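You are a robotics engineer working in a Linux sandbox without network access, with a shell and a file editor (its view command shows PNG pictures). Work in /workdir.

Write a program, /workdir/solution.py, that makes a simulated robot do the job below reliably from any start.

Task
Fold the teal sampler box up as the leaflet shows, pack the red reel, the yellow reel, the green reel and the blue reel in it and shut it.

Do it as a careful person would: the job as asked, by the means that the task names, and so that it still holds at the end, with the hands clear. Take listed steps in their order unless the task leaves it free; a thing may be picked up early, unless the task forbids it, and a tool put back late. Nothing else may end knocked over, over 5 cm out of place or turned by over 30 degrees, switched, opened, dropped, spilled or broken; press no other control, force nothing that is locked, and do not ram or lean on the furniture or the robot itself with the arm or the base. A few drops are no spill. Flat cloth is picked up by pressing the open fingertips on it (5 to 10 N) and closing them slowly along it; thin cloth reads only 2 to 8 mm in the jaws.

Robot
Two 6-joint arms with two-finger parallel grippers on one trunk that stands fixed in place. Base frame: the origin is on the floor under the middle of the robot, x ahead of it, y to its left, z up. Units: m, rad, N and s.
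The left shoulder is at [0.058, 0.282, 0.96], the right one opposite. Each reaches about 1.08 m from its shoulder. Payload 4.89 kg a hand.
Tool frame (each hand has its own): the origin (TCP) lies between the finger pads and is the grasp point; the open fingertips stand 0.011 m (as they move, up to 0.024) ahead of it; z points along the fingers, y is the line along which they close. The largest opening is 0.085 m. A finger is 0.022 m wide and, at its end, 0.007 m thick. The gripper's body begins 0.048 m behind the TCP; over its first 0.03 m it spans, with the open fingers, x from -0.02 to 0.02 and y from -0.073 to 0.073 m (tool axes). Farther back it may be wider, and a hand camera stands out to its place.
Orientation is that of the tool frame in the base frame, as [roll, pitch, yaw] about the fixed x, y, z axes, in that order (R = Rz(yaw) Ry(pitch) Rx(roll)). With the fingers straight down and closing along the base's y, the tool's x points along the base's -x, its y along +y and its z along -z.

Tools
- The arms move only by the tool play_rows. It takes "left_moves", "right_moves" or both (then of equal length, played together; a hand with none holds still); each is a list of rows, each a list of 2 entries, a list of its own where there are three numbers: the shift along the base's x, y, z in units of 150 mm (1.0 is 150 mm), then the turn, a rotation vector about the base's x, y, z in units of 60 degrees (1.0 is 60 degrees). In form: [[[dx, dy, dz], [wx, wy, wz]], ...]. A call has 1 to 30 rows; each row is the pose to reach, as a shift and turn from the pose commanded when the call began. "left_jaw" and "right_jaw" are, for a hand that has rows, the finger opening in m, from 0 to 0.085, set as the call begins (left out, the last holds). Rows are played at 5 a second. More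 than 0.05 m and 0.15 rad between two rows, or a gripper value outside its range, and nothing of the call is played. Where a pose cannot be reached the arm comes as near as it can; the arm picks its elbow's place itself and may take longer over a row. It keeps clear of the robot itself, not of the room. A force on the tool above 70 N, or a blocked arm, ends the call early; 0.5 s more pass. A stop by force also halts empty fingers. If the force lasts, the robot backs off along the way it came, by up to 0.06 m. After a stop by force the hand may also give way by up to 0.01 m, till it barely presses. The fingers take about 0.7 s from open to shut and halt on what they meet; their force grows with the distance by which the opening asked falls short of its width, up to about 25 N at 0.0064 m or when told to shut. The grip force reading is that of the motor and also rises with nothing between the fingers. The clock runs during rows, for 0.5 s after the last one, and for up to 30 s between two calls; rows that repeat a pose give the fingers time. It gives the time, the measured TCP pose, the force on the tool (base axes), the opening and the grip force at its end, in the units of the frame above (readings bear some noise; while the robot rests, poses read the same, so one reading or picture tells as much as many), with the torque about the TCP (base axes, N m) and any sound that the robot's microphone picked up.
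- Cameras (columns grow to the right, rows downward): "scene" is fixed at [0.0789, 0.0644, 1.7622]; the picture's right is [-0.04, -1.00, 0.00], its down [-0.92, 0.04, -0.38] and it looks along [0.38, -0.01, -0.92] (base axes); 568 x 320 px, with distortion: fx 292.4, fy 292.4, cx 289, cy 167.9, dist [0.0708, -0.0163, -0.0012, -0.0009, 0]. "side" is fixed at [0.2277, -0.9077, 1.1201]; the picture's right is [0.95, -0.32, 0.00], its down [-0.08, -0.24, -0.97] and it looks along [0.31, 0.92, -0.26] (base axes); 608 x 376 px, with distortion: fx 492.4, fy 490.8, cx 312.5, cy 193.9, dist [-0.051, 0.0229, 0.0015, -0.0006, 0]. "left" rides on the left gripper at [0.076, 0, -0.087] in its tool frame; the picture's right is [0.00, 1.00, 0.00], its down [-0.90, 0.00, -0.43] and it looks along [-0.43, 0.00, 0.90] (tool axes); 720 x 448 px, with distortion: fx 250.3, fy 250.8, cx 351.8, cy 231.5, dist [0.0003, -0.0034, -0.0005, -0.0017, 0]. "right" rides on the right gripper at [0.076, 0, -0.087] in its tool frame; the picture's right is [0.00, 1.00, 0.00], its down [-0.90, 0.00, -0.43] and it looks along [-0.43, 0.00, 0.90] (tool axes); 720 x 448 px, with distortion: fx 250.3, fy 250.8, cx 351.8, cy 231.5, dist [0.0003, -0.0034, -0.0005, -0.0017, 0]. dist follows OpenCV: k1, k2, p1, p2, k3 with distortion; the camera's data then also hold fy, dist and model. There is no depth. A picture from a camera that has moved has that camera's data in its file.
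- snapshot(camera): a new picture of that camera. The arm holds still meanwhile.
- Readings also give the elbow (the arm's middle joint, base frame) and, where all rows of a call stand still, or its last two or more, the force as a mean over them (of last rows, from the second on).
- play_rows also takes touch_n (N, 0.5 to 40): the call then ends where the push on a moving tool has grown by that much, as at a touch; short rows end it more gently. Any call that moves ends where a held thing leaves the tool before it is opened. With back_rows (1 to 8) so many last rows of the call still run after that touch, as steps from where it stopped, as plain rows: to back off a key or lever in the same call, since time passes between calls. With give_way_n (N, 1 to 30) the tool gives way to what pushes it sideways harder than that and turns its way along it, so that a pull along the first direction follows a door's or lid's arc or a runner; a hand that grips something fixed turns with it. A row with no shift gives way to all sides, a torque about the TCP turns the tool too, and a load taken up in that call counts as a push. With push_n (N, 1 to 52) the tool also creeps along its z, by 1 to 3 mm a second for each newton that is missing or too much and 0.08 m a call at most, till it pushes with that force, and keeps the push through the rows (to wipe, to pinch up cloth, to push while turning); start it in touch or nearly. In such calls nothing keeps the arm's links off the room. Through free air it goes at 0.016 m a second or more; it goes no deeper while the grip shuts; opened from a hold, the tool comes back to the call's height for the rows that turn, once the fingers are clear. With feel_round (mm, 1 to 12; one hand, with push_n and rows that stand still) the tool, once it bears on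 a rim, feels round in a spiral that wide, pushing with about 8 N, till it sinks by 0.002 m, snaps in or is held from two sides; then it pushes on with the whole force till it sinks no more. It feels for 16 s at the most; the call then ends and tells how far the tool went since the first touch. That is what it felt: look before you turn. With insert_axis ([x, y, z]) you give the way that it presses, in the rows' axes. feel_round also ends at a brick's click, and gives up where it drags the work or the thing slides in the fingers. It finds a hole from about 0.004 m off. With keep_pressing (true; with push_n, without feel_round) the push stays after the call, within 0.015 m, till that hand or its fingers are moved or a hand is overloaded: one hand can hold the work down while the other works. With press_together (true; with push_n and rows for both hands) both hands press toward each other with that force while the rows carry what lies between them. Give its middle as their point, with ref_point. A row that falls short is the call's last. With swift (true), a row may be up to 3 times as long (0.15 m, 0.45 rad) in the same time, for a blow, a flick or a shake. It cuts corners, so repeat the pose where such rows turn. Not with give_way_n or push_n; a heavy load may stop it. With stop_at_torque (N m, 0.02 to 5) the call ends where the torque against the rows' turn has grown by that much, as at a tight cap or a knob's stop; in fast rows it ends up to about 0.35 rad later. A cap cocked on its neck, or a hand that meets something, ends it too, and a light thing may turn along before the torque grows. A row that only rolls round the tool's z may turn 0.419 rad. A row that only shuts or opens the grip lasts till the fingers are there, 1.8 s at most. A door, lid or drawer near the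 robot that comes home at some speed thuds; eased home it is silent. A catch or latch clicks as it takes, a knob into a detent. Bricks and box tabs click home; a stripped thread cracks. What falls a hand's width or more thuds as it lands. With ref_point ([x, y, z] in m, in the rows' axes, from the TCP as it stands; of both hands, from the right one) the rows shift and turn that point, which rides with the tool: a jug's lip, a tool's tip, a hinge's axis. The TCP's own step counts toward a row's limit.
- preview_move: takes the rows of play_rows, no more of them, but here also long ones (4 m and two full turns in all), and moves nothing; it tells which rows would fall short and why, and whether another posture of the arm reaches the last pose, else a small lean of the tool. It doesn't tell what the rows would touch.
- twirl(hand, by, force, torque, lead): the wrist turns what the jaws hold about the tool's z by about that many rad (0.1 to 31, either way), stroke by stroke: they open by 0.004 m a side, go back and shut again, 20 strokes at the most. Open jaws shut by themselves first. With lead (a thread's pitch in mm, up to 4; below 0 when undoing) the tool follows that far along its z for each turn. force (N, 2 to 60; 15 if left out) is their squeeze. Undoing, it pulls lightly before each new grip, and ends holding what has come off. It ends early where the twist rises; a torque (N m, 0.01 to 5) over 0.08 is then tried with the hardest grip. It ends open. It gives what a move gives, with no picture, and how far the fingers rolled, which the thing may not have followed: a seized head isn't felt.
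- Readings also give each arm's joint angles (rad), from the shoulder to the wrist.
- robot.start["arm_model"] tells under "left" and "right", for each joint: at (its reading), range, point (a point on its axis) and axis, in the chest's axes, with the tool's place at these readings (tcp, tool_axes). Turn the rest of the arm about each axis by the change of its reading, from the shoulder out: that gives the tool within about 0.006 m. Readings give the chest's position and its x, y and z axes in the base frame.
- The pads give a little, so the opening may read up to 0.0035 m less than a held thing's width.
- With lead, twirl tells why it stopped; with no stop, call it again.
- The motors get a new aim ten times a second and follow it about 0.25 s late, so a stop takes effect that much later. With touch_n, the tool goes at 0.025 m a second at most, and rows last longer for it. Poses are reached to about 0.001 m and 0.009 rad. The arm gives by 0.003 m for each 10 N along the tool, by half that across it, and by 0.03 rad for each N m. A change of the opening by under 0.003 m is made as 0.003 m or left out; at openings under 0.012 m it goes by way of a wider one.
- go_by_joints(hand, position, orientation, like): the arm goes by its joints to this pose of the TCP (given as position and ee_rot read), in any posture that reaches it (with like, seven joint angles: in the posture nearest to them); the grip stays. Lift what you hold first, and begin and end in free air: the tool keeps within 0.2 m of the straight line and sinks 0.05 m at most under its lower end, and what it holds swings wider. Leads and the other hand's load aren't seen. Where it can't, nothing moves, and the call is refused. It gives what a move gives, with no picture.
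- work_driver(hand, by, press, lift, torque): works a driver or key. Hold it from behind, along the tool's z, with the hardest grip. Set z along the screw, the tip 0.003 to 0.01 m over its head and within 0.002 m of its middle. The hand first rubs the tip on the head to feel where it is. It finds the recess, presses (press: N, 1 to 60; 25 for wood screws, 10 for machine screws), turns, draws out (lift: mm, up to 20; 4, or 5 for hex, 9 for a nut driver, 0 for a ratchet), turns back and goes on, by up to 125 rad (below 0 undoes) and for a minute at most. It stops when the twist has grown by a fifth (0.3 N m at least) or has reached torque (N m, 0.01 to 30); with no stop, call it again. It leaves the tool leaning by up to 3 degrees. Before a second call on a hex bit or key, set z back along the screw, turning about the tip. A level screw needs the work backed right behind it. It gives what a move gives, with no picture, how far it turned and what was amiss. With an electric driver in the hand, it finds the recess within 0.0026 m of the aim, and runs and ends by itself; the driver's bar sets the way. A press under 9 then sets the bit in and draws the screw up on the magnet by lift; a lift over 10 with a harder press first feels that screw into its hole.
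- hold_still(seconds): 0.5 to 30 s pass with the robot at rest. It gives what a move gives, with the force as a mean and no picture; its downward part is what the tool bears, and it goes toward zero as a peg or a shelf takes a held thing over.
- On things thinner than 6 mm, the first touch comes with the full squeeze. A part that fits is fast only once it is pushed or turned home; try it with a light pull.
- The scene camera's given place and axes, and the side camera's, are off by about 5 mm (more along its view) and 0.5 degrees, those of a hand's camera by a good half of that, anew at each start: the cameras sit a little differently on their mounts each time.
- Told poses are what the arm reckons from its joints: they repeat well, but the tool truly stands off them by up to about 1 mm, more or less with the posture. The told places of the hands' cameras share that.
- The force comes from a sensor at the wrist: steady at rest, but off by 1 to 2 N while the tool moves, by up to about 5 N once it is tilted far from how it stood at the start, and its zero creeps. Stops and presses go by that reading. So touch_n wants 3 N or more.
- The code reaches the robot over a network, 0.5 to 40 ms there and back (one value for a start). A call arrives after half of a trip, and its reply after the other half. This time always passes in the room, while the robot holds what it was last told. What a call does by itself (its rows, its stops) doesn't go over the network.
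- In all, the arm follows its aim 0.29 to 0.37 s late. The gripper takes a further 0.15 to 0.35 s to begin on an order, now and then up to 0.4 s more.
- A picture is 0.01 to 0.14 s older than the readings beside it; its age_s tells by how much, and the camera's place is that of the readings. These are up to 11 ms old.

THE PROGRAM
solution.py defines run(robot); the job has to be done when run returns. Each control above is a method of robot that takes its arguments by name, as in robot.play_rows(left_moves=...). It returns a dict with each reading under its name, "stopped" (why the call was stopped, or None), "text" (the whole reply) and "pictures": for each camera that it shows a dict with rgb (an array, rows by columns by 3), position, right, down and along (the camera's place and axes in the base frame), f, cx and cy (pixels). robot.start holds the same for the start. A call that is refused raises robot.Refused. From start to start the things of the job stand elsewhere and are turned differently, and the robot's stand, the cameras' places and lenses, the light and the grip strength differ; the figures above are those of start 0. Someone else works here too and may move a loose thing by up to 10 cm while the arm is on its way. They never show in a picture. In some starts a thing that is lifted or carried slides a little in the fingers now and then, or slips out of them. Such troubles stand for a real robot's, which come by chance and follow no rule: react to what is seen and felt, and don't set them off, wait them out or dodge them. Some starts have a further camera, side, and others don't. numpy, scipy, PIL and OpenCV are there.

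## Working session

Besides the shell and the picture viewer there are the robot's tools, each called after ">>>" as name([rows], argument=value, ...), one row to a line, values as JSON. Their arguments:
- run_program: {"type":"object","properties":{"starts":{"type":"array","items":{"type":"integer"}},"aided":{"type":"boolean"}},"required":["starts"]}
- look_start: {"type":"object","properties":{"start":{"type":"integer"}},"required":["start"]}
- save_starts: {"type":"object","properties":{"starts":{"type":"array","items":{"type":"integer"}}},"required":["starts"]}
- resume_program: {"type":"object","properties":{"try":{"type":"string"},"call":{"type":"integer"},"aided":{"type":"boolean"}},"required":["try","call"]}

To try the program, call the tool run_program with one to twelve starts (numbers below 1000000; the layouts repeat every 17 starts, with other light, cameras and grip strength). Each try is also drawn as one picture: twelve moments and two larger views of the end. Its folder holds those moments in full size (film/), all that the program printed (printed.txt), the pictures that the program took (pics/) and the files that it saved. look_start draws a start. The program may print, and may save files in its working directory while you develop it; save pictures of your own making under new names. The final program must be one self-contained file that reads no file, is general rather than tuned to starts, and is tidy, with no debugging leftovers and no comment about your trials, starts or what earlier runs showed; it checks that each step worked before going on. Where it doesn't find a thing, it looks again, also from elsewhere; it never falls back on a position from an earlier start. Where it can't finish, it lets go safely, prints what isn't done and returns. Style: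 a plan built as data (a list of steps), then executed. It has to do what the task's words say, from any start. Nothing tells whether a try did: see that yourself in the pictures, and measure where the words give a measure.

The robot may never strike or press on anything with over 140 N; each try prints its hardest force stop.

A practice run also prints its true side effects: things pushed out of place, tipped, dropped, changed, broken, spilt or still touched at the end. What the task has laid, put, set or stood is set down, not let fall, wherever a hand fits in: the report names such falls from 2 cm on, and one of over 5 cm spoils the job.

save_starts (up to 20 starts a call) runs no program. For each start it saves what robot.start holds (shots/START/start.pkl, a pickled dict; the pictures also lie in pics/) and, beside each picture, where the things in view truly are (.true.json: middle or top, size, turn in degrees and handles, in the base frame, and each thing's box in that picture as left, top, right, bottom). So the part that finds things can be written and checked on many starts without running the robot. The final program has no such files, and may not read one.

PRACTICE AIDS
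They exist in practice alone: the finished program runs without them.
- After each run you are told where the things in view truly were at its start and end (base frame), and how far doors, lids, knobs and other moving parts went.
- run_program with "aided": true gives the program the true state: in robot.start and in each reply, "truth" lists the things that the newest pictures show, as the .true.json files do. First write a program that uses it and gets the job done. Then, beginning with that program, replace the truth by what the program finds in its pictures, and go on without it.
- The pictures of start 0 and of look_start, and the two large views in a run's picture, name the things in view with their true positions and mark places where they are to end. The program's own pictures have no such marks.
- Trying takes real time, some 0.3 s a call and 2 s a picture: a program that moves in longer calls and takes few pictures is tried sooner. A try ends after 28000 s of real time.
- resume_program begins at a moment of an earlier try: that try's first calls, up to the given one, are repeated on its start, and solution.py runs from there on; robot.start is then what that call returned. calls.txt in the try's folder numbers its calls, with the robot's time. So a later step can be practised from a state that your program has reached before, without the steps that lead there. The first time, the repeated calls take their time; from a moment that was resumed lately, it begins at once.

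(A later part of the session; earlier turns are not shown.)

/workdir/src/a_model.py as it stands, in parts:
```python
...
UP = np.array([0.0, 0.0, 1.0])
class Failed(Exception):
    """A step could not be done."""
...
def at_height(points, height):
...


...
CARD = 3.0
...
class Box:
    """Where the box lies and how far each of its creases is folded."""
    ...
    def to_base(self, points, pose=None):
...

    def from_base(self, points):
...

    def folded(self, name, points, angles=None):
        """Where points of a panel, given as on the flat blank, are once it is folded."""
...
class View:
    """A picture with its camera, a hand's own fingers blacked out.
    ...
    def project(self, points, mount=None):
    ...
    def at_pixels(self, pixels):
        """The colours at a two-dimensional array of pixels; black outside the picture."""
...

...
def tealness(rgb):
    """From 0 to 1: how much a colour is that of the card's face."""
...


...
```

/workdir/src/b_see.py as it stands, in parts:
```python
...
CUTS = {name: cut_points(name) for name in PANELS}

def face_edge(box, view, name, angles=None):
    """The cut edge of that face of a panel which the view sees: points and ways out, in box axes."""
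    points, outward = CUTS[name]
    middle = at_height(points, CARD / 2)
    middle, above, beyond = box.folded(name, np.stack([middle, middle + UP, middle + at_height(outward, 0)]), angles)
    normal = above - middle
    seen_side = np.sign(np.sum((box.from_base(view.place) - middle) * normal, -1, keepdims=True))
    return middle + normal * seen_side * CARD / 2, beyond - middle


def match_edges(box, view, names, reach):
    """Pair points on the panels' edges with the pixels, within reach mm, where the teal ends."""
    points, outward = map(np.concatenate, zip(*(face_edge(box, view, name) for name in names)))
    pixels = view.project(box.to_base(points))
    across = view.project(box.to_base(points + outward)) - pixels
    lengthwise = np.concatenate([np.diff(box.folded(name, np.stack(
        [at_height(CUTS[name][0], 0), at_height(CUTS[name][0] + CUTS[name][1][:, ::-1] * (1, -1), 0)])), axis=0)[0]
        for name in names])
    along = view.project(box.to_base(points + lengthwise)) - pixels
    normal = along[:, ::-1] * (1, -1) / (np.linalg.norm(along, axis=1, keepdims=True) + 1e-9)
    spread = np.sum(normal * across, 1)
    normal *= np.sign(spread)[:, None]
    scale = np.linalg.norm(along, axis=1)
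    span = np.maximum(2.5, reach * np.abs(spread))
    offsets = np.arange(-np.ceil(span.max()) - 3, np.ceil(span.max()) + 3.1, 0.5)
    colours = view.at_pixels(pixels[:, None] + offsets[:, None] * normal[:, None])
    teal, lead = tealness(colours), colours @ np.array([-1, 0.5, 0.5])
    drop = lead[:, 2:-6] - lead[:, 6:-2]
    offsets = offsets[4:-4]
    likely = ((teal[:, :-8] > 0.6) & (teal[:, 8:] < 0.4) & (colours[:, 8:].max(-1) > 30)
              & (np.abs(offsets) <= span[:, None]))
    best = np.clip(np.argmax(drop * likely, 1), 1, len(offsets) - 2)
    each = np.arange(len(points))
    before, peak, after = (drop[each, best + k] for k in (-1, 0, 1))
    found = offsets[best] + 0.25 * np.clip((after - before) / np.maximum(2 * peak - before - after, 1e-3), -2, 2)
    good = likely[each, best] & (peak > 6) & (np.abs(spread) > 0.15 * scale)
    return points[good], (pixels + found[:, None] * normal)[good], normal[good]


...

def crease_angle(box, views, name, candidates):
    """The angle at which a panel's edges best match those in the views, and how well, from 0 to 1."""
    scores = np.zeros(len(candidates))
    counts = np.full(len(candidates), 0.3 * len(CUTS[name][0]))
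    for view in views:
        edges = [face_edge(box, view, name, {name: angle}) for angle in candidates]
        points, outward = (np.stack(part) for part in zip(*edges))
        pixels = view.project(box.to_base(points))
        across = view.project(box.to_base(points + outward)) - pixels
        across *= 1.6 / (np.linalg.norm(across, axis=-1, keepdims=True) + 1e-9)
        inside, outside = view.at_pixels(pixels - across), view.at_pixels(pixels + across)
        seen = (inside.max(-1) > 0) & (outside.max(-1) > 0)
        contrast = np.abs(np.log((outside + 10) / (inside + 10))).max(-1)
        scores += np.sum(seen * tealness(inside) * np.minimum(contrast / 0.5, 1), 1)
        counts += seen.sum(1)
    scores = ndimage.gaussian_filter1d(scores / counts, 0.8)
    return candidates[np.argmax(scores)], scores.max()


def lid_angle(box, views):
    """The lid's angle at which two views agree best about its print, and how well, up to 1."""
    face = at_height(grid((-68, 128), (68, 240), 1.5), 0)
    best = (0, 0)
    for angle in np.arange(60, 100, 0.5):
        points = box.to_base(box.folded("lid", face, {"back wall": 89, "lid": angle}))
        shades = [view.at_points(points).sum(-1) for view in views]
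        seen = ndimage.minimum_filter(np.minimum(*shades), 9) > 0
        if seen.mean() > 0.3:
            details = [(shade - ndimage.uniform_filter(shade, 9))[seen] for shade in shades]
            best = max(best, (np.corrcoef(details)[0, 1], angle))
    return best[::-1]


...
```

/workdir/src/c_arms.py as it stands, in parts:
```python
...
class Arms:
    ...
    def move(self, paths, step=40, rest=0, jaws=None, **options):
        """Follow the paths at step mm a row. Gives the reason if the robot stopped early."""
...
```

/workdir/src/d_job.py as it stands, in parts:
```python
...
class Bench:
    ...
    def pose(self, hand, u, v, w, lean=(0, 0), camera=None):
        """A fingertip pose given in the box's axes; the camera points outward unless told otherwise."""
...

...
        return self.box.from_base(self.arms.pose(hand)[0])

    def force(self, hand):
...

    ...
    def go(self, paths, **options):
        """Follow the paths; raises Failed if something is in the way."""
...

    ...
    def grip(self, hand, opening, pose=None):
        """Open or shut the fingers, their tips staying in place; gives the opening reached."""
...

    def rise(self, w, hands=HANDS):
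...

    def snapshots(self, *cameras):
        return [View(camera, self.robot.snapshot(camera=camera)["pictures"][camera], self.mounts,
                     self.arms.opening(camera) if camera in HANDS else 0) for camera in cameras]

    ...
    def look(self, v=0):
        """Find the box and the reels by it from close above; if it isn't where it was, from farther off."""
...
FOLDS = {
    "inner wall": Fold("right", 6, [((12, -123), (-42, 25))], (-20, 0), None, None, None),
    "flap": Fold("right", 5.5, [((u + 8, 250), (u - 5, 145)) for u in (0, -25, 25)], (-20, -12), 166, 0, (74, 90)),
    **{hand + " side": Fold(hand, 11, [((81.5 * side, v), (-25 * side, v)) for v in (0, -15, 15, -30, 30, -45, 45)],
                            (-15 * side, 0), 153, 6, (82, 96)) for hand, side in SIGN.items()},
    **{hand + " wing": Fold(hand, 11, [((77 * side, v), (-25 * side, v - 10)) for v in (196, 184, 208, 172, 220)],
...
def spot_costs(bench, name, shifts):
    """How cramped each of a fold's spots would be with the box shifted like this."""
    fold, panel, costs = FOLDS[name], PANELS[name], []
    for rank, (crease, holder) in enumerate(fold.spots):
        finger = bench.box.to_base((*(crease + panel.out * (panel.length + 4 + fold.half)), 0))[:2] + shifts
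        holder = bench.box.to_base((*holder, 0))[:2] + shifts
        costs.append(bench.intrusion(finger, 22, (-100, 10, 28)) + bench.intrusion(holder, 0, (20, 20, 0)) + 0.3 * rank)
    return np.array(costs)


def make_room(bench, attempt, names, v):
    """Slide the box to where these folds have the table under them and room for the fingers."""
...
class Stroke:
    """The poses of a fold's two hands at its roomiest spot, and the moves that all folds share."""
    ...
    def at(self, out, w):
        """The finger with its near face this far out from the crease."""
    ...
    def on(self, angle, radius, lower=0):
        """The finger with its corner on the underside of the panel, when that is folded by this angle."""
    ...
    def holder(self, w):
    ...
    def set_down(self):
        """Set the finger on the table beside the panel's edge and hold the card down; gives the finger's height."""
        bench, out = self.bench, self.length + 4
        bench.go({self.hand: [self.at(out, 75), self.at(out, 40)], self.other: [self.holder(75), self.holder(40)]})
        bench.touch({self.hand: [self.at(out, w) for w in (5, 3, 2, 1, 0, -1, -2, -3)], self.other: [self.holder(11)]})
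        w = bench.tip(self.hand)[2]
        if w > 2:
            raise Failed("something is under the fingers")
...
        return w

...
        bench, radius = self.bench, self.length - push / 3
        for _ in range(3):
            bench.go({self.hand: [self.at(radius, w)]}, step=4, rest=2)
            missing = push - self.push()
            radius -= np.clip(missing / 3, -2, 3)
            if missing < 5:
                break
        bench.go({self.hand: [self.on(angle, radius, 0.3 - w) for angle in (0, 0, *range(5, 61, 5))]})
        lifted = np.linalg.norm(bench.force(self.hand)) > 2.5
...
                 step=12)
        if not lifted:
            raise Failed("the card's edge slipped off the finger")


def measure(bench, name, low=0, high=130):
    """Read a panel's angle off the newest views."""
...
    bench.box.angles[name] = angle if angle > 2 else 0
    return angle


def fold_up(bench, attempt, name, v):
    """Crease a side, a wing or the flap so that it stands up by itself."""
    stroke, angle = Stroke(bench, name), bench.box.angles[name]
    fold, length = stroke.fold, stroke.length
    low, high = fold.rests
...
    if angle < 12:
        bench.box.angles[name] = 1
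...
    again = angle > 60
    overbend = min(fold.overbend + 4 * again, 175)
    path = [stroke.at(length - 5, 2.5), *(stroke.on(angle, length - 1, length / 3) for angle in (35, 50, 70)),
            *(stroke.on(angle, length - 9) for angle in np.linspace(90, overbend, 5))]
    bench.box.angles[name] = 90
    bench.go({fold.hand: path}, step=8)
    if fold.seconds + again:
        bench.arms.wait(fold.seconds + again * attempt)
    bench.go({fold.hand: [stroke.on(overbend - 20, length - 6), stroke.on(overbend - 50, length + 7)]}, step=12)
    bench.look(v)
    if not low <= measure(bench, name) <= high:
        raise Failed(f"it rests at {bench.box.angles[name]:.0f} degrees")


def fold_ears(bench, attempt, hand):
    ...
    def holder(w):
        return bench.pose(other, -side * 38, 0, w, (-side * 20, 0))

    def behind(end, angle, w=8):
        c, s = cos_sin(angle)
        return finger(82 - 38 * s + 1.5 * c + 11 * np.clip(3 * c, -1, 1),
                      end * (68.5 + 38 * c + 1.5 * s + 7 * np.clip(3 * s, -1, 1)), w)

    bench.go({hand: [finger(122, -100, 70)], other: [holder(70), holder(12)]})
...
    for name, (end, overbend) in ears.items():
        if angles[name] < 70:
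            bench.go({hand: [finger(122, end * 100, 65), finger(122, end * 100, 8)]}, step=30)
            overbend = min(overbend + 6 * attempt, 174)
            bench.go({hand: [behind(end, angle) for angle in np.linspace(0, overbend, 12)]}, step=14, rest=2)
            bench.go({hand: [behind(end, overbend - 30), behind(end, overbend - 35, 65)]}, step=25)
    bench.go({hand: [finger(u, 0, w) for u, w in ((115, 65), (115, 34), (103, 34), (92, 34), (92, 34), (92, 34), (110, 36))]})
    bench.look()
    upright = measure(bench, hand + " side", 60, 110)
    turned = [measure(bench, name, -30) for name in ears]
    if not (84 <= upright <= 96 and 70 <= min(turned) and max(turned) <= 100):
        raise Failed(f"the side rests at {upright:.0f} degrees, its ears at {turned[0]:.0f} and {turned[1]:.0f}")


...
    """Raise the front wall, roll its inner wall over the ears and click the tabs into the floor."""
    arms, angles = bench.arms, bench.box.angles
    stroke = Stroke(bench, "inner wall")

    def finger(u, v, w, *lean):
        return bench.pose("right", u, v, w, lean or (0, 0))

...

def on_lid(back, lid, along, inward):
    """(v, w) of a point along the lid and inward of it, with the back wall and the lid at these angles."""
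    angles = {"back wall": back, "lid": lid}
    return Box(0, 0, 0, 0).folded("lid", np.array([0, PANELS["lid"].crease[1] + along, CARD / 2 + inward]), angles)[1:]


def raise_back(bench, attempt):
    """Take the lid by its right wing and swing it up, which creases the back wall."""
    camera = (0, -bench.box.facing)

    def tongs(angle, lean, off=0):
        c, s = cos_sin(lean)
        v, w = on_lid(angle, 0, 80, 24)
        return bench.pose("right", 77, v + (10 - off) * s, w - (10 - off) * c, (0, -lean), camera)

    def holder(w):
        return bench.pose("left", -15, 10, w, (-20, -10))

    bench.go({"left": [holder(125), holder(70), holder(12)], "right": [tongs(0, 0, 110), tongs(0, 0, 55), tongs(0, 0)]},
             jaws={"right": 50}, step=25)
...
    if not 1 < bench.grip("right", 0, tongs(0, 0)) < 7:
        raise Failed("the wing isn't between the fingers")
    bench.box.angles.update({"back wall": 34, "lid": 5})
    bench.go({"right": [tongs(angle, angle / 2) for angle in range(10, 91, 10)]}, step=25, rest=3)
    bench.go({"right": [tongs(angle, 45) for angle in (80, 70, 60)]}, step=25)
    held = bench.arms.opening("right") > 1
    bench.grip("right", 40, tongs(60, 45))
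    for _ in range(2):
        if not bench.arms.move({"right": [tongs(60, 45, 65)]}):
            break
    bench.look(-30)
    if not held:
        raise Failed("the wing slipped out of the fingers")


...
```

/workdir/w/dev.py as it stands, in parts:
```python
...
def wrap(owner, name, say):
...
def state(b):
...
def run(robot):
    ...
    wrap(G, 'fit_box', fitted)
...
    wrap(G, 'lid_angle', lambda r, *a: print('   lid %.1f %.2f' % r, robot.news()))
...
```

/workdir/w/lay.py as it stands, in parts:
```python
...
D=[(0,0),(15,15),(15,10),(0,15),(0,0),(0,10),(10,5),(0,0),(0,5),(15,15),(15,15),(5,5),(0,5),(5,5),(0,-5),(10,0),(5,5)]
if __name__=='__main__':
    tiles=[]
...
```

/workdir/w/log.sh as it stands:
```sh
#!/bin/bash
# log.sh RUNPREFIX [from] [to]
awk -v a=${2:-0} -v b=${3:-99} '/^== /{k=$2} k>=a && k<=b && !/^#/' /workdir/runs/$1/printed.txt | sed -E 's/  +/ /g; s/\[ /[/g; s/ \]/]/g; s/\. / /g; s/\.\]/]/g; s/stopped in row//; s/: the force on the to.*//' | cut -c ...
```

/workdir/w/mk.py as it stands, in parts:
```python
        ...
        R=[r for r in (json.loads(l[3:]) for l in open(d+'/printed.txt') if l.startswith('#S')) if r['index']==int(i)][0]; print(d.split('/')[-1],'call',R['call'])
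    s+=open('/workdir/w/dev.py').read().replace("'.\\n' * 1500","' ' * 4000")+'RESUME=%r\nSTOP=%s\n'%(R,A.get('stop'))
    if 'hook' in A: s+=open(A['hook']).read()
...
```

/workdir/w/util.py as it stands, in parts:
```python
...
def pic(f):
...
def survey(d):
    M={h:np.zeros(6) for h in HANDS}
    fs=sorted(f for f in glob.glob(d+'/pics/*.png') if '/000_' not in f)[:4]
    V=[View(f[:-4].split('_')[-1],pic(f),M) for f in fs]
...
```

```bash
cd /workdir && python3 - <<'E'
s=open('src/b_see.py').read()
i=s.index('def face_edge'); j=s.index('    span = np.maximum(2.5')
s=s[:i]+'''def face_edges(box, view, names, angles=None):
    """The edges of those faces of the panels which the view sees.

    Gives points in the box's axes, their pixels, the way out across the edge in the
    picture, and how many pixels a millimetre of the face spans that way.
    """
    parts = []
    for name in names:
        middle, out = at_height(CUTS[name][0], CARD / 2), at_height(CUTS[name][1], 0)
        parts.append(box.folded(name, np.stack([middle, middle + UP, middle + out, middle + np.cross(out, UP)]), angles))
    middle, *neighbours = np.concatenate(parts, 1)
    upward, outward, lengthwise = neighbours - middle
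    points = middle + upward * CARD / 2 * np.sign(np.sum((box.from_base(view.place) - middle) * upward, 1))[:, None]
    pixels, beyond, along = view.project(box.to_base([points, points + outward, points + lengthwise]))
    normal = (along - pixels)[:, ::-1] * (1, -1) / (np.linalg.norm(along - pixels, axis=1)[:, None] + 1e-9)
    spread = np.sum(normal * (beyond - pixels), 1)
    return points, pixels, normal * np.sign(spread)[:, None], np.abs(spread)


def match_edges(box, view, names, reach):
    """Pair points on the panels' edges with the pixels, within reach mm, where the teal ends."""
    points, pixels, normal, spread = face_edges(box, view, names)
'''+s[j:]
s=s.replace("reach * np.abs(spread))","reach * spread)").replace("(np.abs(spread) > 0.15 * scale)","(spread > 0.15)")
i=s.index('def crease_angle'); j=s.index('def lid_angle')
s=s[:i]+'''def best_angles(box, views, names, candidates):
    """Of these sets of angles, the one at which the panels' edges best match those in the views."""
    scores, counts = 0, 15
    for view in views:
        _, pixels, normal, _ = map(np.stack, zip(*(face_edges(box, view, names, angles) for angles in candidates)))
        inside, outside = view.at_pixels(pixels - 1.6 * normal), view.at_pixels(pixels + 1.6 * normal)
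        seen = (inside.max(-1) > 0) & (outside.max(-1) > 0)
        change = np.log((outside + 10) / (inside + 10))
        browner = np.clip((change[..., 0] - change[..., 2]) / 0.6, 0, 1)
        contrast = np.minimum(np.abs(change).max(-1) / 0.4, 1)
        scores += np.sum(seen * tealness(inside) * (0.75 * browner + 0.25 * contrast), 1)
        counts += seen.sum(1)
    global SC; SC = scores / counts
    return candidates[np.argmax(scores / counts)]


'''+s[j:]
open('src/b_see.py','w').write(s)
E
cat > w/t7.py <<'E'
from util import *
def mkbox(S):
    b=Box(*S['pose'],S['table']); b.angles=dict(S['angles']); return b,{h:np.array(m) for h,m in S['mounts'].items()}
def views_at(d,n,M):
    snaps=[int(l.split()[0]) for l in open(d+'/calls.txt') if 'snapshot' in l]
    fs=sorted(f for f in glob.glob(d+'/pics/*.png') if '/000_' not in f); snaps=snaps[-len(fs):]
    k=snaps.index(n); return [View(f[:-4].split('_')[-1],pic(f),M) for f in fs[k-1:k+1]]
if __name__=='__main__':
  for d in sorted(x for a in sys.argv[1:] for x in glob.glob('runs/'+a+'*')):
    print(d[5:],end=': ')
    for l in open(d+'/printed.txt'):
        if l.startswith('#A'):
            n,name,T,S=json.loads(l[3:]); b,M=mkbox(S); V=views_at(d,n,M)
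            c=np.arange(-30 if 'ear' in name else 0,130.); a=best_angles(b,V,[name],[{name:x} for x in c])[name]
            import util; sc=util.SC
            k=''.join(w[0] for w in name.replace('wing','lid wing').replace('flap','lid flap').split())
            if b.facing<0 and name!='flap': k={'l':'r','r':'l'}[k[0]]+k[1:]
            print('%s %+.0f %.2f/%.2f'%(k,a-T.get(k,0),sc.max(),sc[np.abs(c-a)>9].max()),end=' | ')
    print()
E
python3 w/t7.py 029
```

```text
029_start0: rs +0 0.69/0.69 | ls -16 0.68/0.68 | ls -0 0.69/0.66 | lfe +1 0.42/0.13 | lbe +1 0.39/0.11 | rs -16 0.69/0.69 | rfe +1 0.44/0.12 | rbe +2 0.33/0.12 | rlw +1 0.55/0.51 | llw +1 0.52/0.48 | 
029_start13: rs -18 0.69/0.69 | ls -1 0.69/0.67 | ls -1 0.69/0.68 | lfe +2 0.40/0.14 | lbe +2 0.35/0.09 | rs -0 0.69/0.69 | rfe +2 0.42/0.12 | rbe +2 0.34/0.12 | 
029_start7: ls -1 0.69/0.66 | rs -0 0.69/0.68 | rs +0 0.69/0.68 | rfe +2 0.38/0.14 | rbe +2 0.34/0.11 | rs -15 0.69/0.69 | rfe +2 0.38/0.14 | rbe +2 0.33/0.11 | rs -15 0.69/0.69 | rfe +2 0.38/0.14 | rbe +2 0.35/0.12 | 
```

```bash
cd /workdir && python3 - <<'E'
s=open('src/b_see.py').read()
s=s.replace("_, pixels, normal, _ = map","_, pixels, normal, spread = map")
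s=s.replace("(0.75 * browner + 0.25 * contrast), 1)","(3 * browner + contrast) / 4 * np.minimum(0.5 + 2 * spread, 1), 1)")
open('src/b_see.py','w').write(s)
E
python3 w/t7.py 029; ls runs/029_start0/pics/*.png | tail -4;  python3 w/show.py 29 2 720 $(ls runs/029_start0/pics/*.png | tail -6 | head -2 | xargs -n1 basename)
```

```text
029_start0: rs +0 0.69/0.42 | ls -1 0.68/0.37 | ls -0 0.69/0.37 | lfe +1 0.42/0.12 | lbe +1 0.39/0.11 | rs -0 0.69/0.40 | rfe +1 0.44/0.11 | rbe +2 0.33/0.12 | rlw +1 0.55/0.35 | llw +1 0.52/0.29 | 
029_start13: rs -1 0.69/0.46 | ls -1 0.69/0.39 | ls -1 0.69/0.38 | lfe +2 0.40/0.13 | lbe +2 0.35/0.09 | rs -0 0.69/0.41 | rfe +2 0.42/0.12 | rbe +2 0.34/0.12 | 
029_start7: ls -1 0.69/0.38 | rs -0 0.69/0.42 | rs +0 0.69/0.38 | rfe +2 0.38/0.14 | rbe +2 0.34/0.11 | rs +0 0.69/0.38 | rfe +2 0.38/0.14 | rbe +2 0.33/0.11 | rs +0 0.69/0.38 | rfe +2 0.38/0.14 | rbe +2 0.35/0.12 | 
runs/029_start0/pics/149_left.png
runs/029_start0/pics/150_right.png
runs/029_start0/pics/155_left.png
runs/029_start0/pics/156_right.png
runs/029_start0 2
```

```bash
cd /workdir && grep -rho 'sampler box leaflet[^}]*' start0/pics/*.json shots/0/pics/*.json runs/00[2-5]_start0/pics/*.json 2>/dev/null | cut -c1-200 | sort | uniq -c | head; ls runs/029_start0/film; sed -n '116,130p' runs/029_start0/calls.txt | tr '\n' ';'
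```

```text
00_0s.png
01_15s.png
02_31s.png
03_49s.png
04_73s.png
05_94s.png
06_108s.png
07_131s.png
08_159s.png
09_190s.png
10_224s.png
11_254s.png
116 229.5 s play_rows;117 232.1 s play_rows;118 233.4 s play_rows;119 236.4 s play_rows;120 236.4 s snapshot;121 236.5 s snapshot;122 239.7 s play_rows;123 242.3 s play_rows;124 243.6 s play_rows;125 246.6 s play_rows;126 246.6 s snapshot;127 246.7 s snapshot;128 249.6 s play_rows;129 252.3 s play_rows;130 253.6 s play_rows;
```

View /workdir/runs/029_start0/film.png

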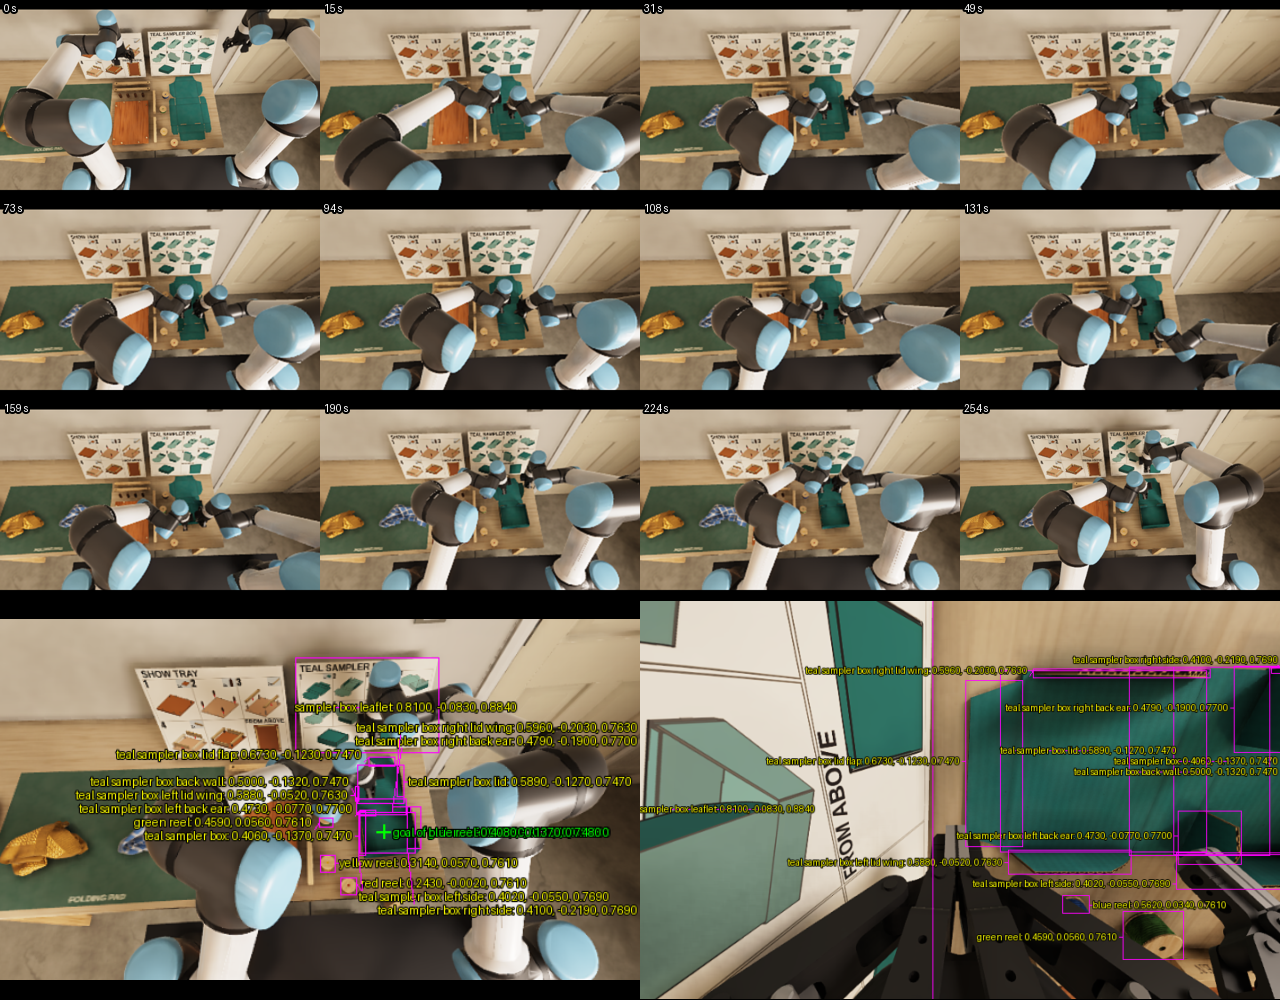

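```bash
cd /workdir && python3 - <<'E'
s=open('src/d_job.py').read()
def rep(a,b,n=1):
    global s
    assert s.count(a)>=1,a
    s=s.replace(a,b)
rep('''    def tip(self, hand):
        return self.box.from_base''','''    def hold_down(self, hand, place, lean, force, toward=(0, 0)):
        """Press a leaning finger on the card. The arm gives, and strays forward as it does, so aim deep and short."""
        depth = force / 2.6
        tip, turn = self.pose(hand, *np.add(place, toward), CARD + 3 - depth, lean)
        self.go({hand: [(tip - (0.2 * depth, 0, 0), turn)]}, step=4)

    def tip(self, hand):
        return self.box.from_base''')
rep('''        bench.go({self.other: [self.holder(-6)]}, step=4)
''','''        bench.hold_down(self.other, self.held, self.fold.lean, 32, 1.5 * self.panel.out)
''')
rep('''    bench.go({other: [holder(-3)]}, step=4)
''','''    bench.hold_down(other, (-side * 38, 0), (-side * 20, 0), 22)
''')
rep('''    bench.go({"left": [holder(-5)]}, step=4)
''','''    bench.hold_down("left", (-15, 10), (-20, -10), 27)
''')
rep('''    def pry(self, w, push):
        """Press against the flat panel's edge and take it up by friction, so that it stays ajar."""''','''    def pry(self, w, push, top):
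        """Press against the flat panel's edge and take it up to the top angle by friction, so that it stays ajar."""''')
rep("range(5, 61, 5))]})","range(5, top + 1, 5))]})")
rep('''        bench.go({self.hand: [self.on(45, self.length - 2), self.on(25, self.length + 4), self.at(self.length + 3, 2.5)]},
                 step=12)''','''        bench.go({self.hand: [self.on(top - 15, self.length - 2), self.on(top - 35, self.length + 4),
                              self.at(self.length + 4, 14), self.at(self.length + 3, 2.5)]}, step=12)''')
rep('''        stroke.pry(w, 14 + 2 * attempt)
    again''','''        stroke.pry(w, 14 + 2 * attempt, 55)
    again''')
rep('''    angle, score = crease_angle(bench.box, bench.views, name, np.arange(low, high, 1.0))
''','''    angle = best_angles(bench.box, bench.views, [name], [{name: angle} for angle in range(low, high)])[name]
''')
rep("(-15 * side, 0), 153, 6, (82, 96))","(-15 * side, 0), 158, 6, (82, 96))")
rep("(103, 34), (92, 34), (92, 34), (92, 34), (110, 36))","(103, 34), (90.5, 34), (90.5, 34), (90.5, 34), (110, 36))")
rep("(-100, 10, 28))","(-100, 15, 38))")
i=s.index('def fold_front'); j=s.index('def on_lid')
s=s[:i]+'''def roll_front(bench, attempt):
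    """Raise the front wall and roll its inner wall over the ears; the right finger ends on the floor behind it."""
    stroke, angles = Stroke(bench, "inner wall"), bench.box.angles
    if attempt:
        angles.update(best_angles(bench.box, bench.views, ["front wall", "inner wall"], [
            {"front wall": front, "wall top": bend / 3, "inner wall": bend / 1.5}
            for front in range(0, 76, 4) for bend in range(0, 121, 4)]))
    raised, slope = angles["front wall"], angles["front wall"] + angles["wall top"] + angles["inner wall"]
    w = stroke.set_down()
    angles["inner wall"] = 45
    if slope < 14:
        stroke.pry(w, 14 + 2 * attempt, 75)
    if slope < 72 or raised < 12:
        rising = [(-166, 3), (-162, 14), (-156, 27), (-147, 39), (-136, 50), (-119, 63), (-96, 76), (-68, 83), (-48, 77)]
    else:
        rising = [(-135, 4), (-116, 18), (-100, 30), (-84, 45), (-76, 57), (-55, 60)]

    def finger(v, w, lean=0):
        return bench.pose("right", 30, v, w, (min(lean, 10), lean))

    guard = {"touch_n": 25} if attempt else {}
    bench.go({"right": [bench.pose("right", 12, v, w) for v, w in rising]
              + [finger(-36, 64), finger(-29, 50), finger(-30, 38, 5)]}, step=10, rest=2, **guard)
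    if bench.force("right")[2] < 2:
        raise Failed("the front wall hasn't come up")
    bench.go({"right": [finger(-36, 29, 10), finger(-41, 20, 15), finger(-42, 10, 15), finger(-42, 6, 15),
                        finger(-42, 2, 15)]}, step=8)


def fold_front(bench, attempt):
    """Fold the double front wall, pinch it together and press on it till its tabs click into the floor."""
    arms = bench.arms
    clicks = arms.clicks + 2

    def finger(v, w, lean=0):
        return bench.pose("right", 30, v, w, (10, lean))

    def tongs(v, w):
        return bench.pose("left", -35, v, w, (-12, 0))

    roll_front(bench, attempt)
    bench.rise(70, ["left"])
    bench.go({"left": [tongs(-62, 70)] * 3 + [tongs(-62, 9)]}, jaws={"left": 40}, step=25)
    if not 6 < bench.grip("left", 0, tongs(-67.5, 7.5)) < 20:
        raise Failed("the double wall isn't between the fingers")
    v = bench.tip("left")[1]
    bench.go({"right": [finger(-35, 30, 15), finger(-40, 62), finger(v, 60)]}, step=20)
    bench.go({"right": [finger(v, 43)]}, step=4, rest=2)
    for opening, w in ((9, 42), (12, 41), (4, 39), (11, 38)):
        if arms.clicks < clicks:
            arms.move({"left": [tongs(v, 7.5)], "right": [finger(v, w)]}, jaws={"left": opening}, rest=4)
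    bench.grip("left", 30, tongs(v, 10))
    bench.rise(70)
    bench.latched = arms.clicks >= clicks
    if not bench.latched:
        raise Failed("the tabs didn't click home")
    bench.box.angles.update({"front wall": 89.4, "wall top": 80, "inner wall": 99})
    bench.look(100)


'''+s[j:]
open('src/d_job.py','w').write(s)
s=open('w/dev.py').read()
rep("""wrap(G, 'crease_angle', lambda r, box, v, name, c: (print('   angle', name, '%.0f %.2f' % r), print('#A', json.dumps([robot.n, name, robot.T, state(b)]))))""",
"""wrap(G, 'best_angles', lambda r, box, v, name, c: (print('   angle', r, '%.2f' % SC.max()), print('#A', json.dumps([robot.n, name[0], robot.T, state(b)]))))""")
open('w/dev.py','w').write(s)
E
cat > w/h1.py <<'E'
def HOOK(b, index):
    if index == 10:
        b.look(130); S = Stroke(b, 'flap'); S.crease, S.held = FOLDS['flap'].spots[1]
        b.go({'right': [S.at(40, 75), S.at(40, 40)], 'left': [S.holder(75), S.holder(11)]})
        for w in (15, 7, 4, 2): b.go({'right': [S.at(40, w)]}, step=4, rest=2)
        b.look(130); make_room(b, 0, ('flap',), 130)
E
python3 w/mk.py from=029_start0:10 hook=w/h1.py
```

```text
029_start0 call 115
1193 lines
```

>>> resume_program(try="029_start0", call=115, aided=true)

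```text
start 0: the program ran to its end; ended at 398 s after 99 calls; force stops 0; side effects: none; picture: runs/030_start0/film.png
truly, at the start (base frame, m): teal sampler box middle [0.426, -0.114, 0.746], turned -88.0 degrees; red reel middle [0.243, -0.002, 0.761], turned 136.0 degrees; teal sampler box inside top [0.428, -0.114, 0.748], turned -88.0 degrees; yellow reel middle [0.314, 0.057, 0.761], turned -95.0 degrees; green reel middle [0.459, 0.056, 0.761], turned -83.0 degrees; blue reel middle [0.562, 0.034, 0.761], turned -47.0 degrees; show tray leaflet middle [0.803, 0.375, 0.884], turned -90.0 degrees; side rail middle [0.668, 0.26, 0.753], turned -90.0 degrees; side rail middle [0.62, 0.26, 0.753], turned -90.0 degrees; corner post middle [0.57, 0.285, 0.768], turned -90.0 degrees; corner post middle [0.57, 0.235, 0.768], turned -90.0 degrees; corner post middle [0.57, 0.335, 0.768], turned -90.0 degrees; light switch rocker middle [0.886, -0.25, 1.143], turned to 7.0 degrees (shut -7.0, open 7.0); corner post middle [0.57, 0.185, 0.768], turned -90.0 degrees; teal sampler box right lid wing middle [0.615, -0.203, 0.746], turned to 0.0 degrees (shut 90.0, open 0.0); end board middle [0.515, 0.11, 0.765], turned 0.0 degrees
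truly, at the end (base frame, m): teal sampler box middle [0.395, -0.137, 0.746], turned -88.0 degrees; red reel middle [0.374, -0.17, 0.764], turned 159.0 degrees; teal sampler box inside top [0.396, -0.137, 0.748], turned -88.0 degrees; yellow reel middle [0.426, -0.168, 0.764], turned -60.0 degrees; green reel middle [0.423, -0.101, 0.764], turned -60.0 degrees; blue reel middle [0.372, -0.104, 0.764], turned -24.0 degrees; teal sampler box left lid wing middle [0.467, -0.058, 0.847], turned to 95.0 degrees (shut 90.0, open 0.0); teal sampler box right lid wing middle [0.474, -0.21, 0.847], turned to 90.0 degrees (shut 90.0, open 0.0); teal sampler box lid flap middle [0.461, -0.134, 0.913], turned to 80.2 degrees (shut 90.0, open 0.0); teal sampler box lid middle [0.488, -0.133, 0.847], turned to 48.1 degrees (shut 90.0, open 0.0); teal sampler box left back ear middle [0.462, -0.077, 0.769], turned to 86.1 degrees (shut 90.0, open 0.0); teal sampler box right side middle [0.398, -0.218, 0.769], turned to 89.3 degrees (shut 90.0, open 0.0); teal sampler box left side middle [0.391, -0.055, 0.769], turned to 89.3 degrees (shut 90.0, open 0.0); teal sampler box right back ear middle [0.467, -0.19, 0.769], turned to 86.3 degrees (shut 90.0, open 0.0); teal sampler box back wall middle [0.481, -0.133, 0.764], turned to 49.0 degrees (shut 90.0, open 0.0); teal sampler box right front ear middle [0.329, -0.193, 0.769], turned to 89.6 degrees (shut 90.0, open 0.0)
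truly, parts that move: light switch rocker turns from -7 (shut) to 7 (open) degrees: 7 at the start, 7 to 7 on the way, 7 at the end; teal sampler box right lid wing turns from 90 (shut) to 0 (open) degrees: 0 at the start, 0 to 169.3 on the way, 90 at the end; teal sampler box left back ear turns from 90 (shut) to 0 (open) degrees: 0 at the start, -27.9 to 165.7 on the way, 86.1 at the end; teal sampler box right back ear turns from 90 (shut) to 0 (open) degrees: 0 at the start, -27.9 to 166.7 on the way, 86.3 at the end; teal sampler box right side turns from 90 (shut) to 0 (open) degrees: 0 at the start, 0 to 146.6 on the way, 89.3 at the end; teal sampler box left side turns from 90 (shut) to 0 (open) degrees: 0 at the start, 0 to 146.5 on the way, 89.3 at the end; teal sampler box back wall turns from 90 (shut) to 0 (open) degrees: -0 at the start, -0.3 to 85.3 on the way, 49 at the end; teal sampler box left lid wing turns from 90 (shut) to 0 (open) degrees: 0 at the start, 0 to 169.6 on the way, 95 at the end
                                                                                                                                                                                                                                                                                                                                                                                                                                                                                                                                                                                                                                                                                                                                                                                                                                                                                                                                                                                                                                                                                                                                                                                                                                                                                                                                                                                                                       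                                                                                                                                                                                                                                                                                                                                                                                                                                                                                                                                                                                                                                                                                                                                                                                                                                                                                                                                                                                                                                                                                                                                                                  DONE 397.7
```

```bash
cd /workdir; bash w/log.sh 030_start0
```

```text
== 10 crease the flap call 116 t 228.0
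 117 hover:573 l[-85.4 130.4 125] F[-0.1 -0.2 -0.3] r[85.5 130 125.1] F[-0.6 -0.8 0.1] B=(562,34,761,0) G=(459,56,761,0) R=(243,-2,761,0) Y=(314,57,761,0) box=(406,-137,747,-87,0) lbe=85.5 l
 fit 119 70 100 [407.8 -138.1 3] 744.8 true at [-1.2 -1.8] 0.0
 reels 4 r[243.6 -1.8] y[317.5 54.1] g[460.4 54] 
 120 HOOK:1191 r[-17.2 295.6 39.7] F[1.4 0.3 0.1] l[-30 145 11.1] F[-0 -0.7 -0] 
 121 HOOK:1192 r[-17 295.5 14.8] F[1.1 0.1 0.4] 
 122 HOOK:1192 r[-16.9 295.6 7.1] F[0.7 -1.1 1.8] 
 123 HOOK:1192 r[-17 295.5 5] F[1.7 -1.9 3.9] 
 124 HOOK:1192 r[-17 295 2.6] F[0.7 -2 3.3] 
 125 hover:573 l[-85 130 125.1] F[-0.7 0.1 0] r[84.8 129.9 125] F[1.3 -0 0.2] 
 fit 127 70 98 [407.9 -136.9 2.8] 744.8 true at [-0 -1.9] -0.2
 reels 4 r[243.9 -2.1] y[317.6 53.8] g[460.4 53.8] 
 128 make_room:728 l[-190.3 -0.3 125.1] F[0.8 0.4 0] r[-10.5 -0.4 9.8] F[-0.8 0.6 -0.1] fw=89.5 iw=99.8 lfe=89.6 rfe=89.6 wt=79.2 
 129 make_room:729 r[-10.7 -17.4 9.9] F[-0.9 0.8 -0.5] box=(396,-136,746,-87,0) 
 130 hover:573 l[-84.9 130.3 124.9] F[0.6 0.1 0.2] r[85.3 129.8 124.8] F[-0.6 0.5 -0.4] 
 fit 132 73 136 [397.8 -136.6 2.8] 744.8 true at [-0.7 -1.7] -0.2
 reels 4 r[243.9 -2.5] y[315.3 55.2] g[460.2 54.3] 
 133 set_down:762 r[-16.9 295.6 39.9] F[-0 -0.3 0.3] l[-30.2 145.2 40.4] F[-0.2 -1 -0.1] 
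 134 touch:554 r[-16.9 295.6 0.1] F[-0.1 -0.3 1.1] l[-30.3 145 11.2] F[0.5 -1.6 0.2]  14 (right hand): the force on the t
 135 hold_down:533 l[-30 145 6.8] F[-2.7 -2.8 26.3] 
 136 pry:774 r[-17.1 289.1 1.3] F[-1.9 7.9 -0.6] lf=1.8 
 137 pry:774 r[-17 288.7 1.7] F[0.7 11 -0.5] 
 138 pry:779 r[-16.8 276.3 27.1] F[1.3 9 4.6] lf=48.0 
 139 pry:781 r[-16.7 294.4 2.6] F[0.3 -0.3 0.2] lf=19.8 
 140 fold_up:808 r[-17.1 229.7 11.7] F[-1.5 0.3 3.6] lf=157.0 
 141 fold_up:811 r[-17 237.9 40.2] F[0.5 -0.7 0.1] lf=79.7 
 142 hover:573 l[-85 129.8 124.9] F[-0.1 -0.4 -0.3] r[85.4 130.5 125] F[-0 -0.4 0.4] 
 fit 144 39 78 [397.5 -136 2.6] 744.8 true at [-0.1 -2.5] -0.4
 reels 4 r[244.3 -2.2] y[315.4 55] g[460.2 54] 
 angle {'flap': 84} 0.80
== 11 fold the back wall up call 144 t 274.5
 145 raise_back:927 l[-14.9 10.1 12.1] F[0.5 -0.9 0.2] r[77.2 197.1 15] F[0 -0.1 -0] o50.4 
 146 hold_down:533 l[-15.1 9.3 6.7] F[-2.4 -2.2 24.2] 
 147 grip:558 r[76.8 196.4 15.8] F[-0.1 -0.2 -0.4] o2.7 rlw=89.8 
 148 raise_back:933 r[77.3 54.8 125] F[2.2 3.2 11.1] o2.7 bw=85.3 l=5.7 lbe=89.1 
 149 raise_back:934 r[77.5 118.9 113.4] F[2.5 -2.6 -2.4] o2.7 bw=47.0 l=18.3 lbe=85.7 
 150 grip:558 r[77.4 119.8 115.1] F[1.4 1.3 -0.5] o39.9 bw=33.5 
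 151 raise_back:938 r[76.3 74.9 161.1] F[0.9 1.1 -0.9] o39.9 
 152 hover:573 l[-85.3 -30.6 125.4] F[0.4 0.5 0] r[85.4 -30.2 124.9] F[-0.1 -0.1 -0.3] 
 fit 154 37 39 [396.1 -136.5 2.4] 744.8 true at [-0.6 -1.1] -0.6
 reels 4 r[244.8 -3.5] b[563.7 32.5] y[315.3 55.1] g[460.5 54.1] 
== 12 pack the red reel call 154 t 295.6
 155 pack_reel:996 l[-139.3 -146 72.4] F[-0.3 -0.7 0.1] o58.0 r[190 -30.5 124.5] F[-0.5 -0.3 -0.4] 
 reels 2 r[244.5 -3.2] 
 157 pack_reel:1004 l[-139.3 -146 39.7] F[-0.5 -0.5 0.8] o58.0 
 158 touch:554 l[-139.3 -145.7 12.2] F[-0.4 -0.2 1.1] o58.0 
 159 grip:558 l[-139.2 -145.8 11.9] F[-0.6 -0.5 0] o43.7 
 160 pack_reel:1009 l[-150.4 -30.1 71.6] F[-0.4 -1 -0.5] o43.7 R=(359,14,822,0) 
 161 pack_reel:1017 l[33.2 -23.1 71.8] F[-0.5 -0.3 0] o43.7 R=(374,-169,822,0) 
 162 touch:554 l[33.4 -22.8 14] F[-0.8 -0.1 0.9] o43.7 R=(374,-169,764,0)  19 (left hand)
 163 grip:558 l[33.3 -23 13.8] F[-0.7 -0.6 1] o54.0 
 164 rise:565 l[33.2 -22.9 81.7] F[-0.4 -0.2 -0] o54.0 
== 13 pack the yellow reel call 165 t 315.2
 166 pack_reel:996 l[-195.1 -72.8 72.1] F[-0.4 0.2 0.3] o58.0 r[190 -30.4 124.5] F[0.8 0.1 -0] 
 reels 3 y[315.3 55.6] 
 168 pack_reel:1004 l[-195.6 -73 39.3] F[-0.7 -0.1 0.9] o58.0 
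 169 touch:554 l[-195.8 -73.4 11.7] F[-0.4 -0.2 0.5] o58.0 
 170 grip:558 l[-196.1 -73.3 11.2] F[-0.4 -0.5 0] o43.7 
 171 pack_reel:1009 l[-195.6 -30.4 71.5] F[-0.5 -0.6 0.2] o43.7 Y=(357,58,821,0) 
 172 pack_reel:1017 l[32.7 29 71.4] F[-0.8 -1.1 0.3] o43.7 Y=(426,-167,821,0) l=7.1 
 173 touch:554 l[33.1 28.9 14.4] F[-0.3 -0.8 2.1] o43.7 Y=(426,-167,764,0)  18 (left hand)
 174 grip:558 l[32.8 28.8 14.4] F[-0.6 -0.4 0.7] o54.0 
 175 rise:565 l[32.3 28.5 82] F[-0.5 -0.4 -0] o54.0 
== 14 pack the green reel call 176 t 333.7
 177 pack_reel:996 l[-188.7 72.1 71.3] F[-0.2 -0.2 0.4] o58.0 r[190 -30 125.6] F[0.6 -0.2 0.5] 
 reels 1 g[460.5 54.6] 
 179 pack_reel:1004 l[-188.4 72.4 39.3] F[-0.4 -0.6 0.9] o58.0 
 180 touch:554 l[-188.5 72.1 11.7] F[-0.8 -0.4 1.2] o58.0 
 181 grip:558 l[-188.6 72.2 11.3] F[-0.5 -0.5 0.2] o43.7 
 182 pack_reel:1009 l[-188.5 19.9 71.8] F[-0.8 -0.2 0.3] o43.7 G=(407,54,822,0) 
 183 pack_reel:1017 l[-33.8 29.1 71.2] F[-1.3 -0.6 0.2] o43.7 G=(423,-101,821,0) 
 184 touch:554 l[-33.8 28.7 13.8] F[-0.1 0.2 1.1] o43.7 G=(423,-101,764,0)  19 (left hand)
 185 grip:558 l[-33.5 28.6 14.1] F[-0.6 -0.3 1.2] o54.0 
 186 rise:565 l[-33.3 28.7 82.4] F[-0.6 -0.7 -0.2] o54.0 
== 15 pack the blue reel call 187 t 352.0
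 188 pack_reel:996 l[-161.7 174.7 71.9] F[-0.6 0.2 0.1] o58.0 r[190.3 -30.2 124.8] F[0.4 0.4 0.8] 
 reels 2 b[563.1 33.2] 
 190 pack_reel:1004 l[-162.6 174 40] F[-1.1 -0.5 0.6] o58.0 
 191 touch:554 l[-162.9 173.9 11.6] F[-0.1 -1 0.3] o58.0 
 192 grip:558 l[-162.7 173.9 12.1] F[-0.3 -0.8 -0] o43.7 
 193 pack_reel:1009 l[-162.2 20.1 71.4] F[-0 -0 0] o43.7 B=(409,28,821,0) 
 194 pack_reel:1017 l[-32.6 -23.6 71.4] F[-0.3 -0.1 0.2] o43.7 B=(371,-104,821,1) 
 195 touch:554 l[-32.2 -22.4 14.4] F[-0.9 -0.3 1.1] o43.7 B=(372,-104,764,1)  18 (left hand)
 196 grip:558 l[-33.2 -22.5 14.6] F[-0.5 -0.6 1.2] o54.0 
 197 rise:565 l[-33.8 -22.8 82] F[-0.4 -0.4 0.2] o54.0 
== 16 check the reels call 198 t 370.6
 199 hover:573 l[-85.3 -30.8 125] F[-0.6 -0.4 0.1] r[84.6 -30.1 125.1] F[-0 0.2 -0.1] 
 fit 201 35 39 [395.9 -136.3 2.5] 744.8 true at [-0.4 -0.9] -0.5
 reels 2 g[424.3 -104.4] y[427.7 -166] 
== 17 shut the lid call 201 t 373.7
 202 shut_lid:1048 l[-35.7 -71.6 53.7] F[0.8 -1 0.2] r[34.5 250.1 85] F[0 -0 0.3] 
 203 shut_lid:1050 l[-35.6 -71.1 48.9] F[-2.7 -2.4 15.3] 
 204 shut_lid:1054 r[34.7 3.5 112.6] F[-0 0.8 0.6] l=48.2 
 205 shut_lid:1054 r[34.5 -8.5 93.1] F[-0.4 4.6 7.1] l=61.3 
 206 shut_lid:1054 r[35.3 -13.5 83.7] F[-0.1 1.7 2.5] l=68.3 lf=98.7 
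 207 shut_lid:1054 r[35 -17.2 74.4] F[0.2 -0.4 2.6] l=74.5 lf=103.0 
 208 shut_lid:1054 r[35 -18.4 66.6] F[0.6 -0.2 2.2] l=80.1 
 209 shut_lid:1057 l[-35.9 -100.2 90] F[0.5 -0.6 -1] lf=95.5 rbe=89.5 
 210 shut_lid:1058 r[35 -20.3 47.6] F[-0.6 -1.4 3] l=91.7 lf=88.7 
 211 shut_lid:1059 r[35 -20.1 70.2] F[-0.7 0.2 -0.1] l=82.4 lf=91.5 
 212 hover:573 l[-113.1 54.6 169.7] F[0.2 -0.3 0.5] r[116.6 45 169.7] F[-0.2 -0.4 0.5] bw=49.0 l=48.1 lf=80.2 rbe=86.3 
 lid 99.0 0.45 
 DONE 397.7
```

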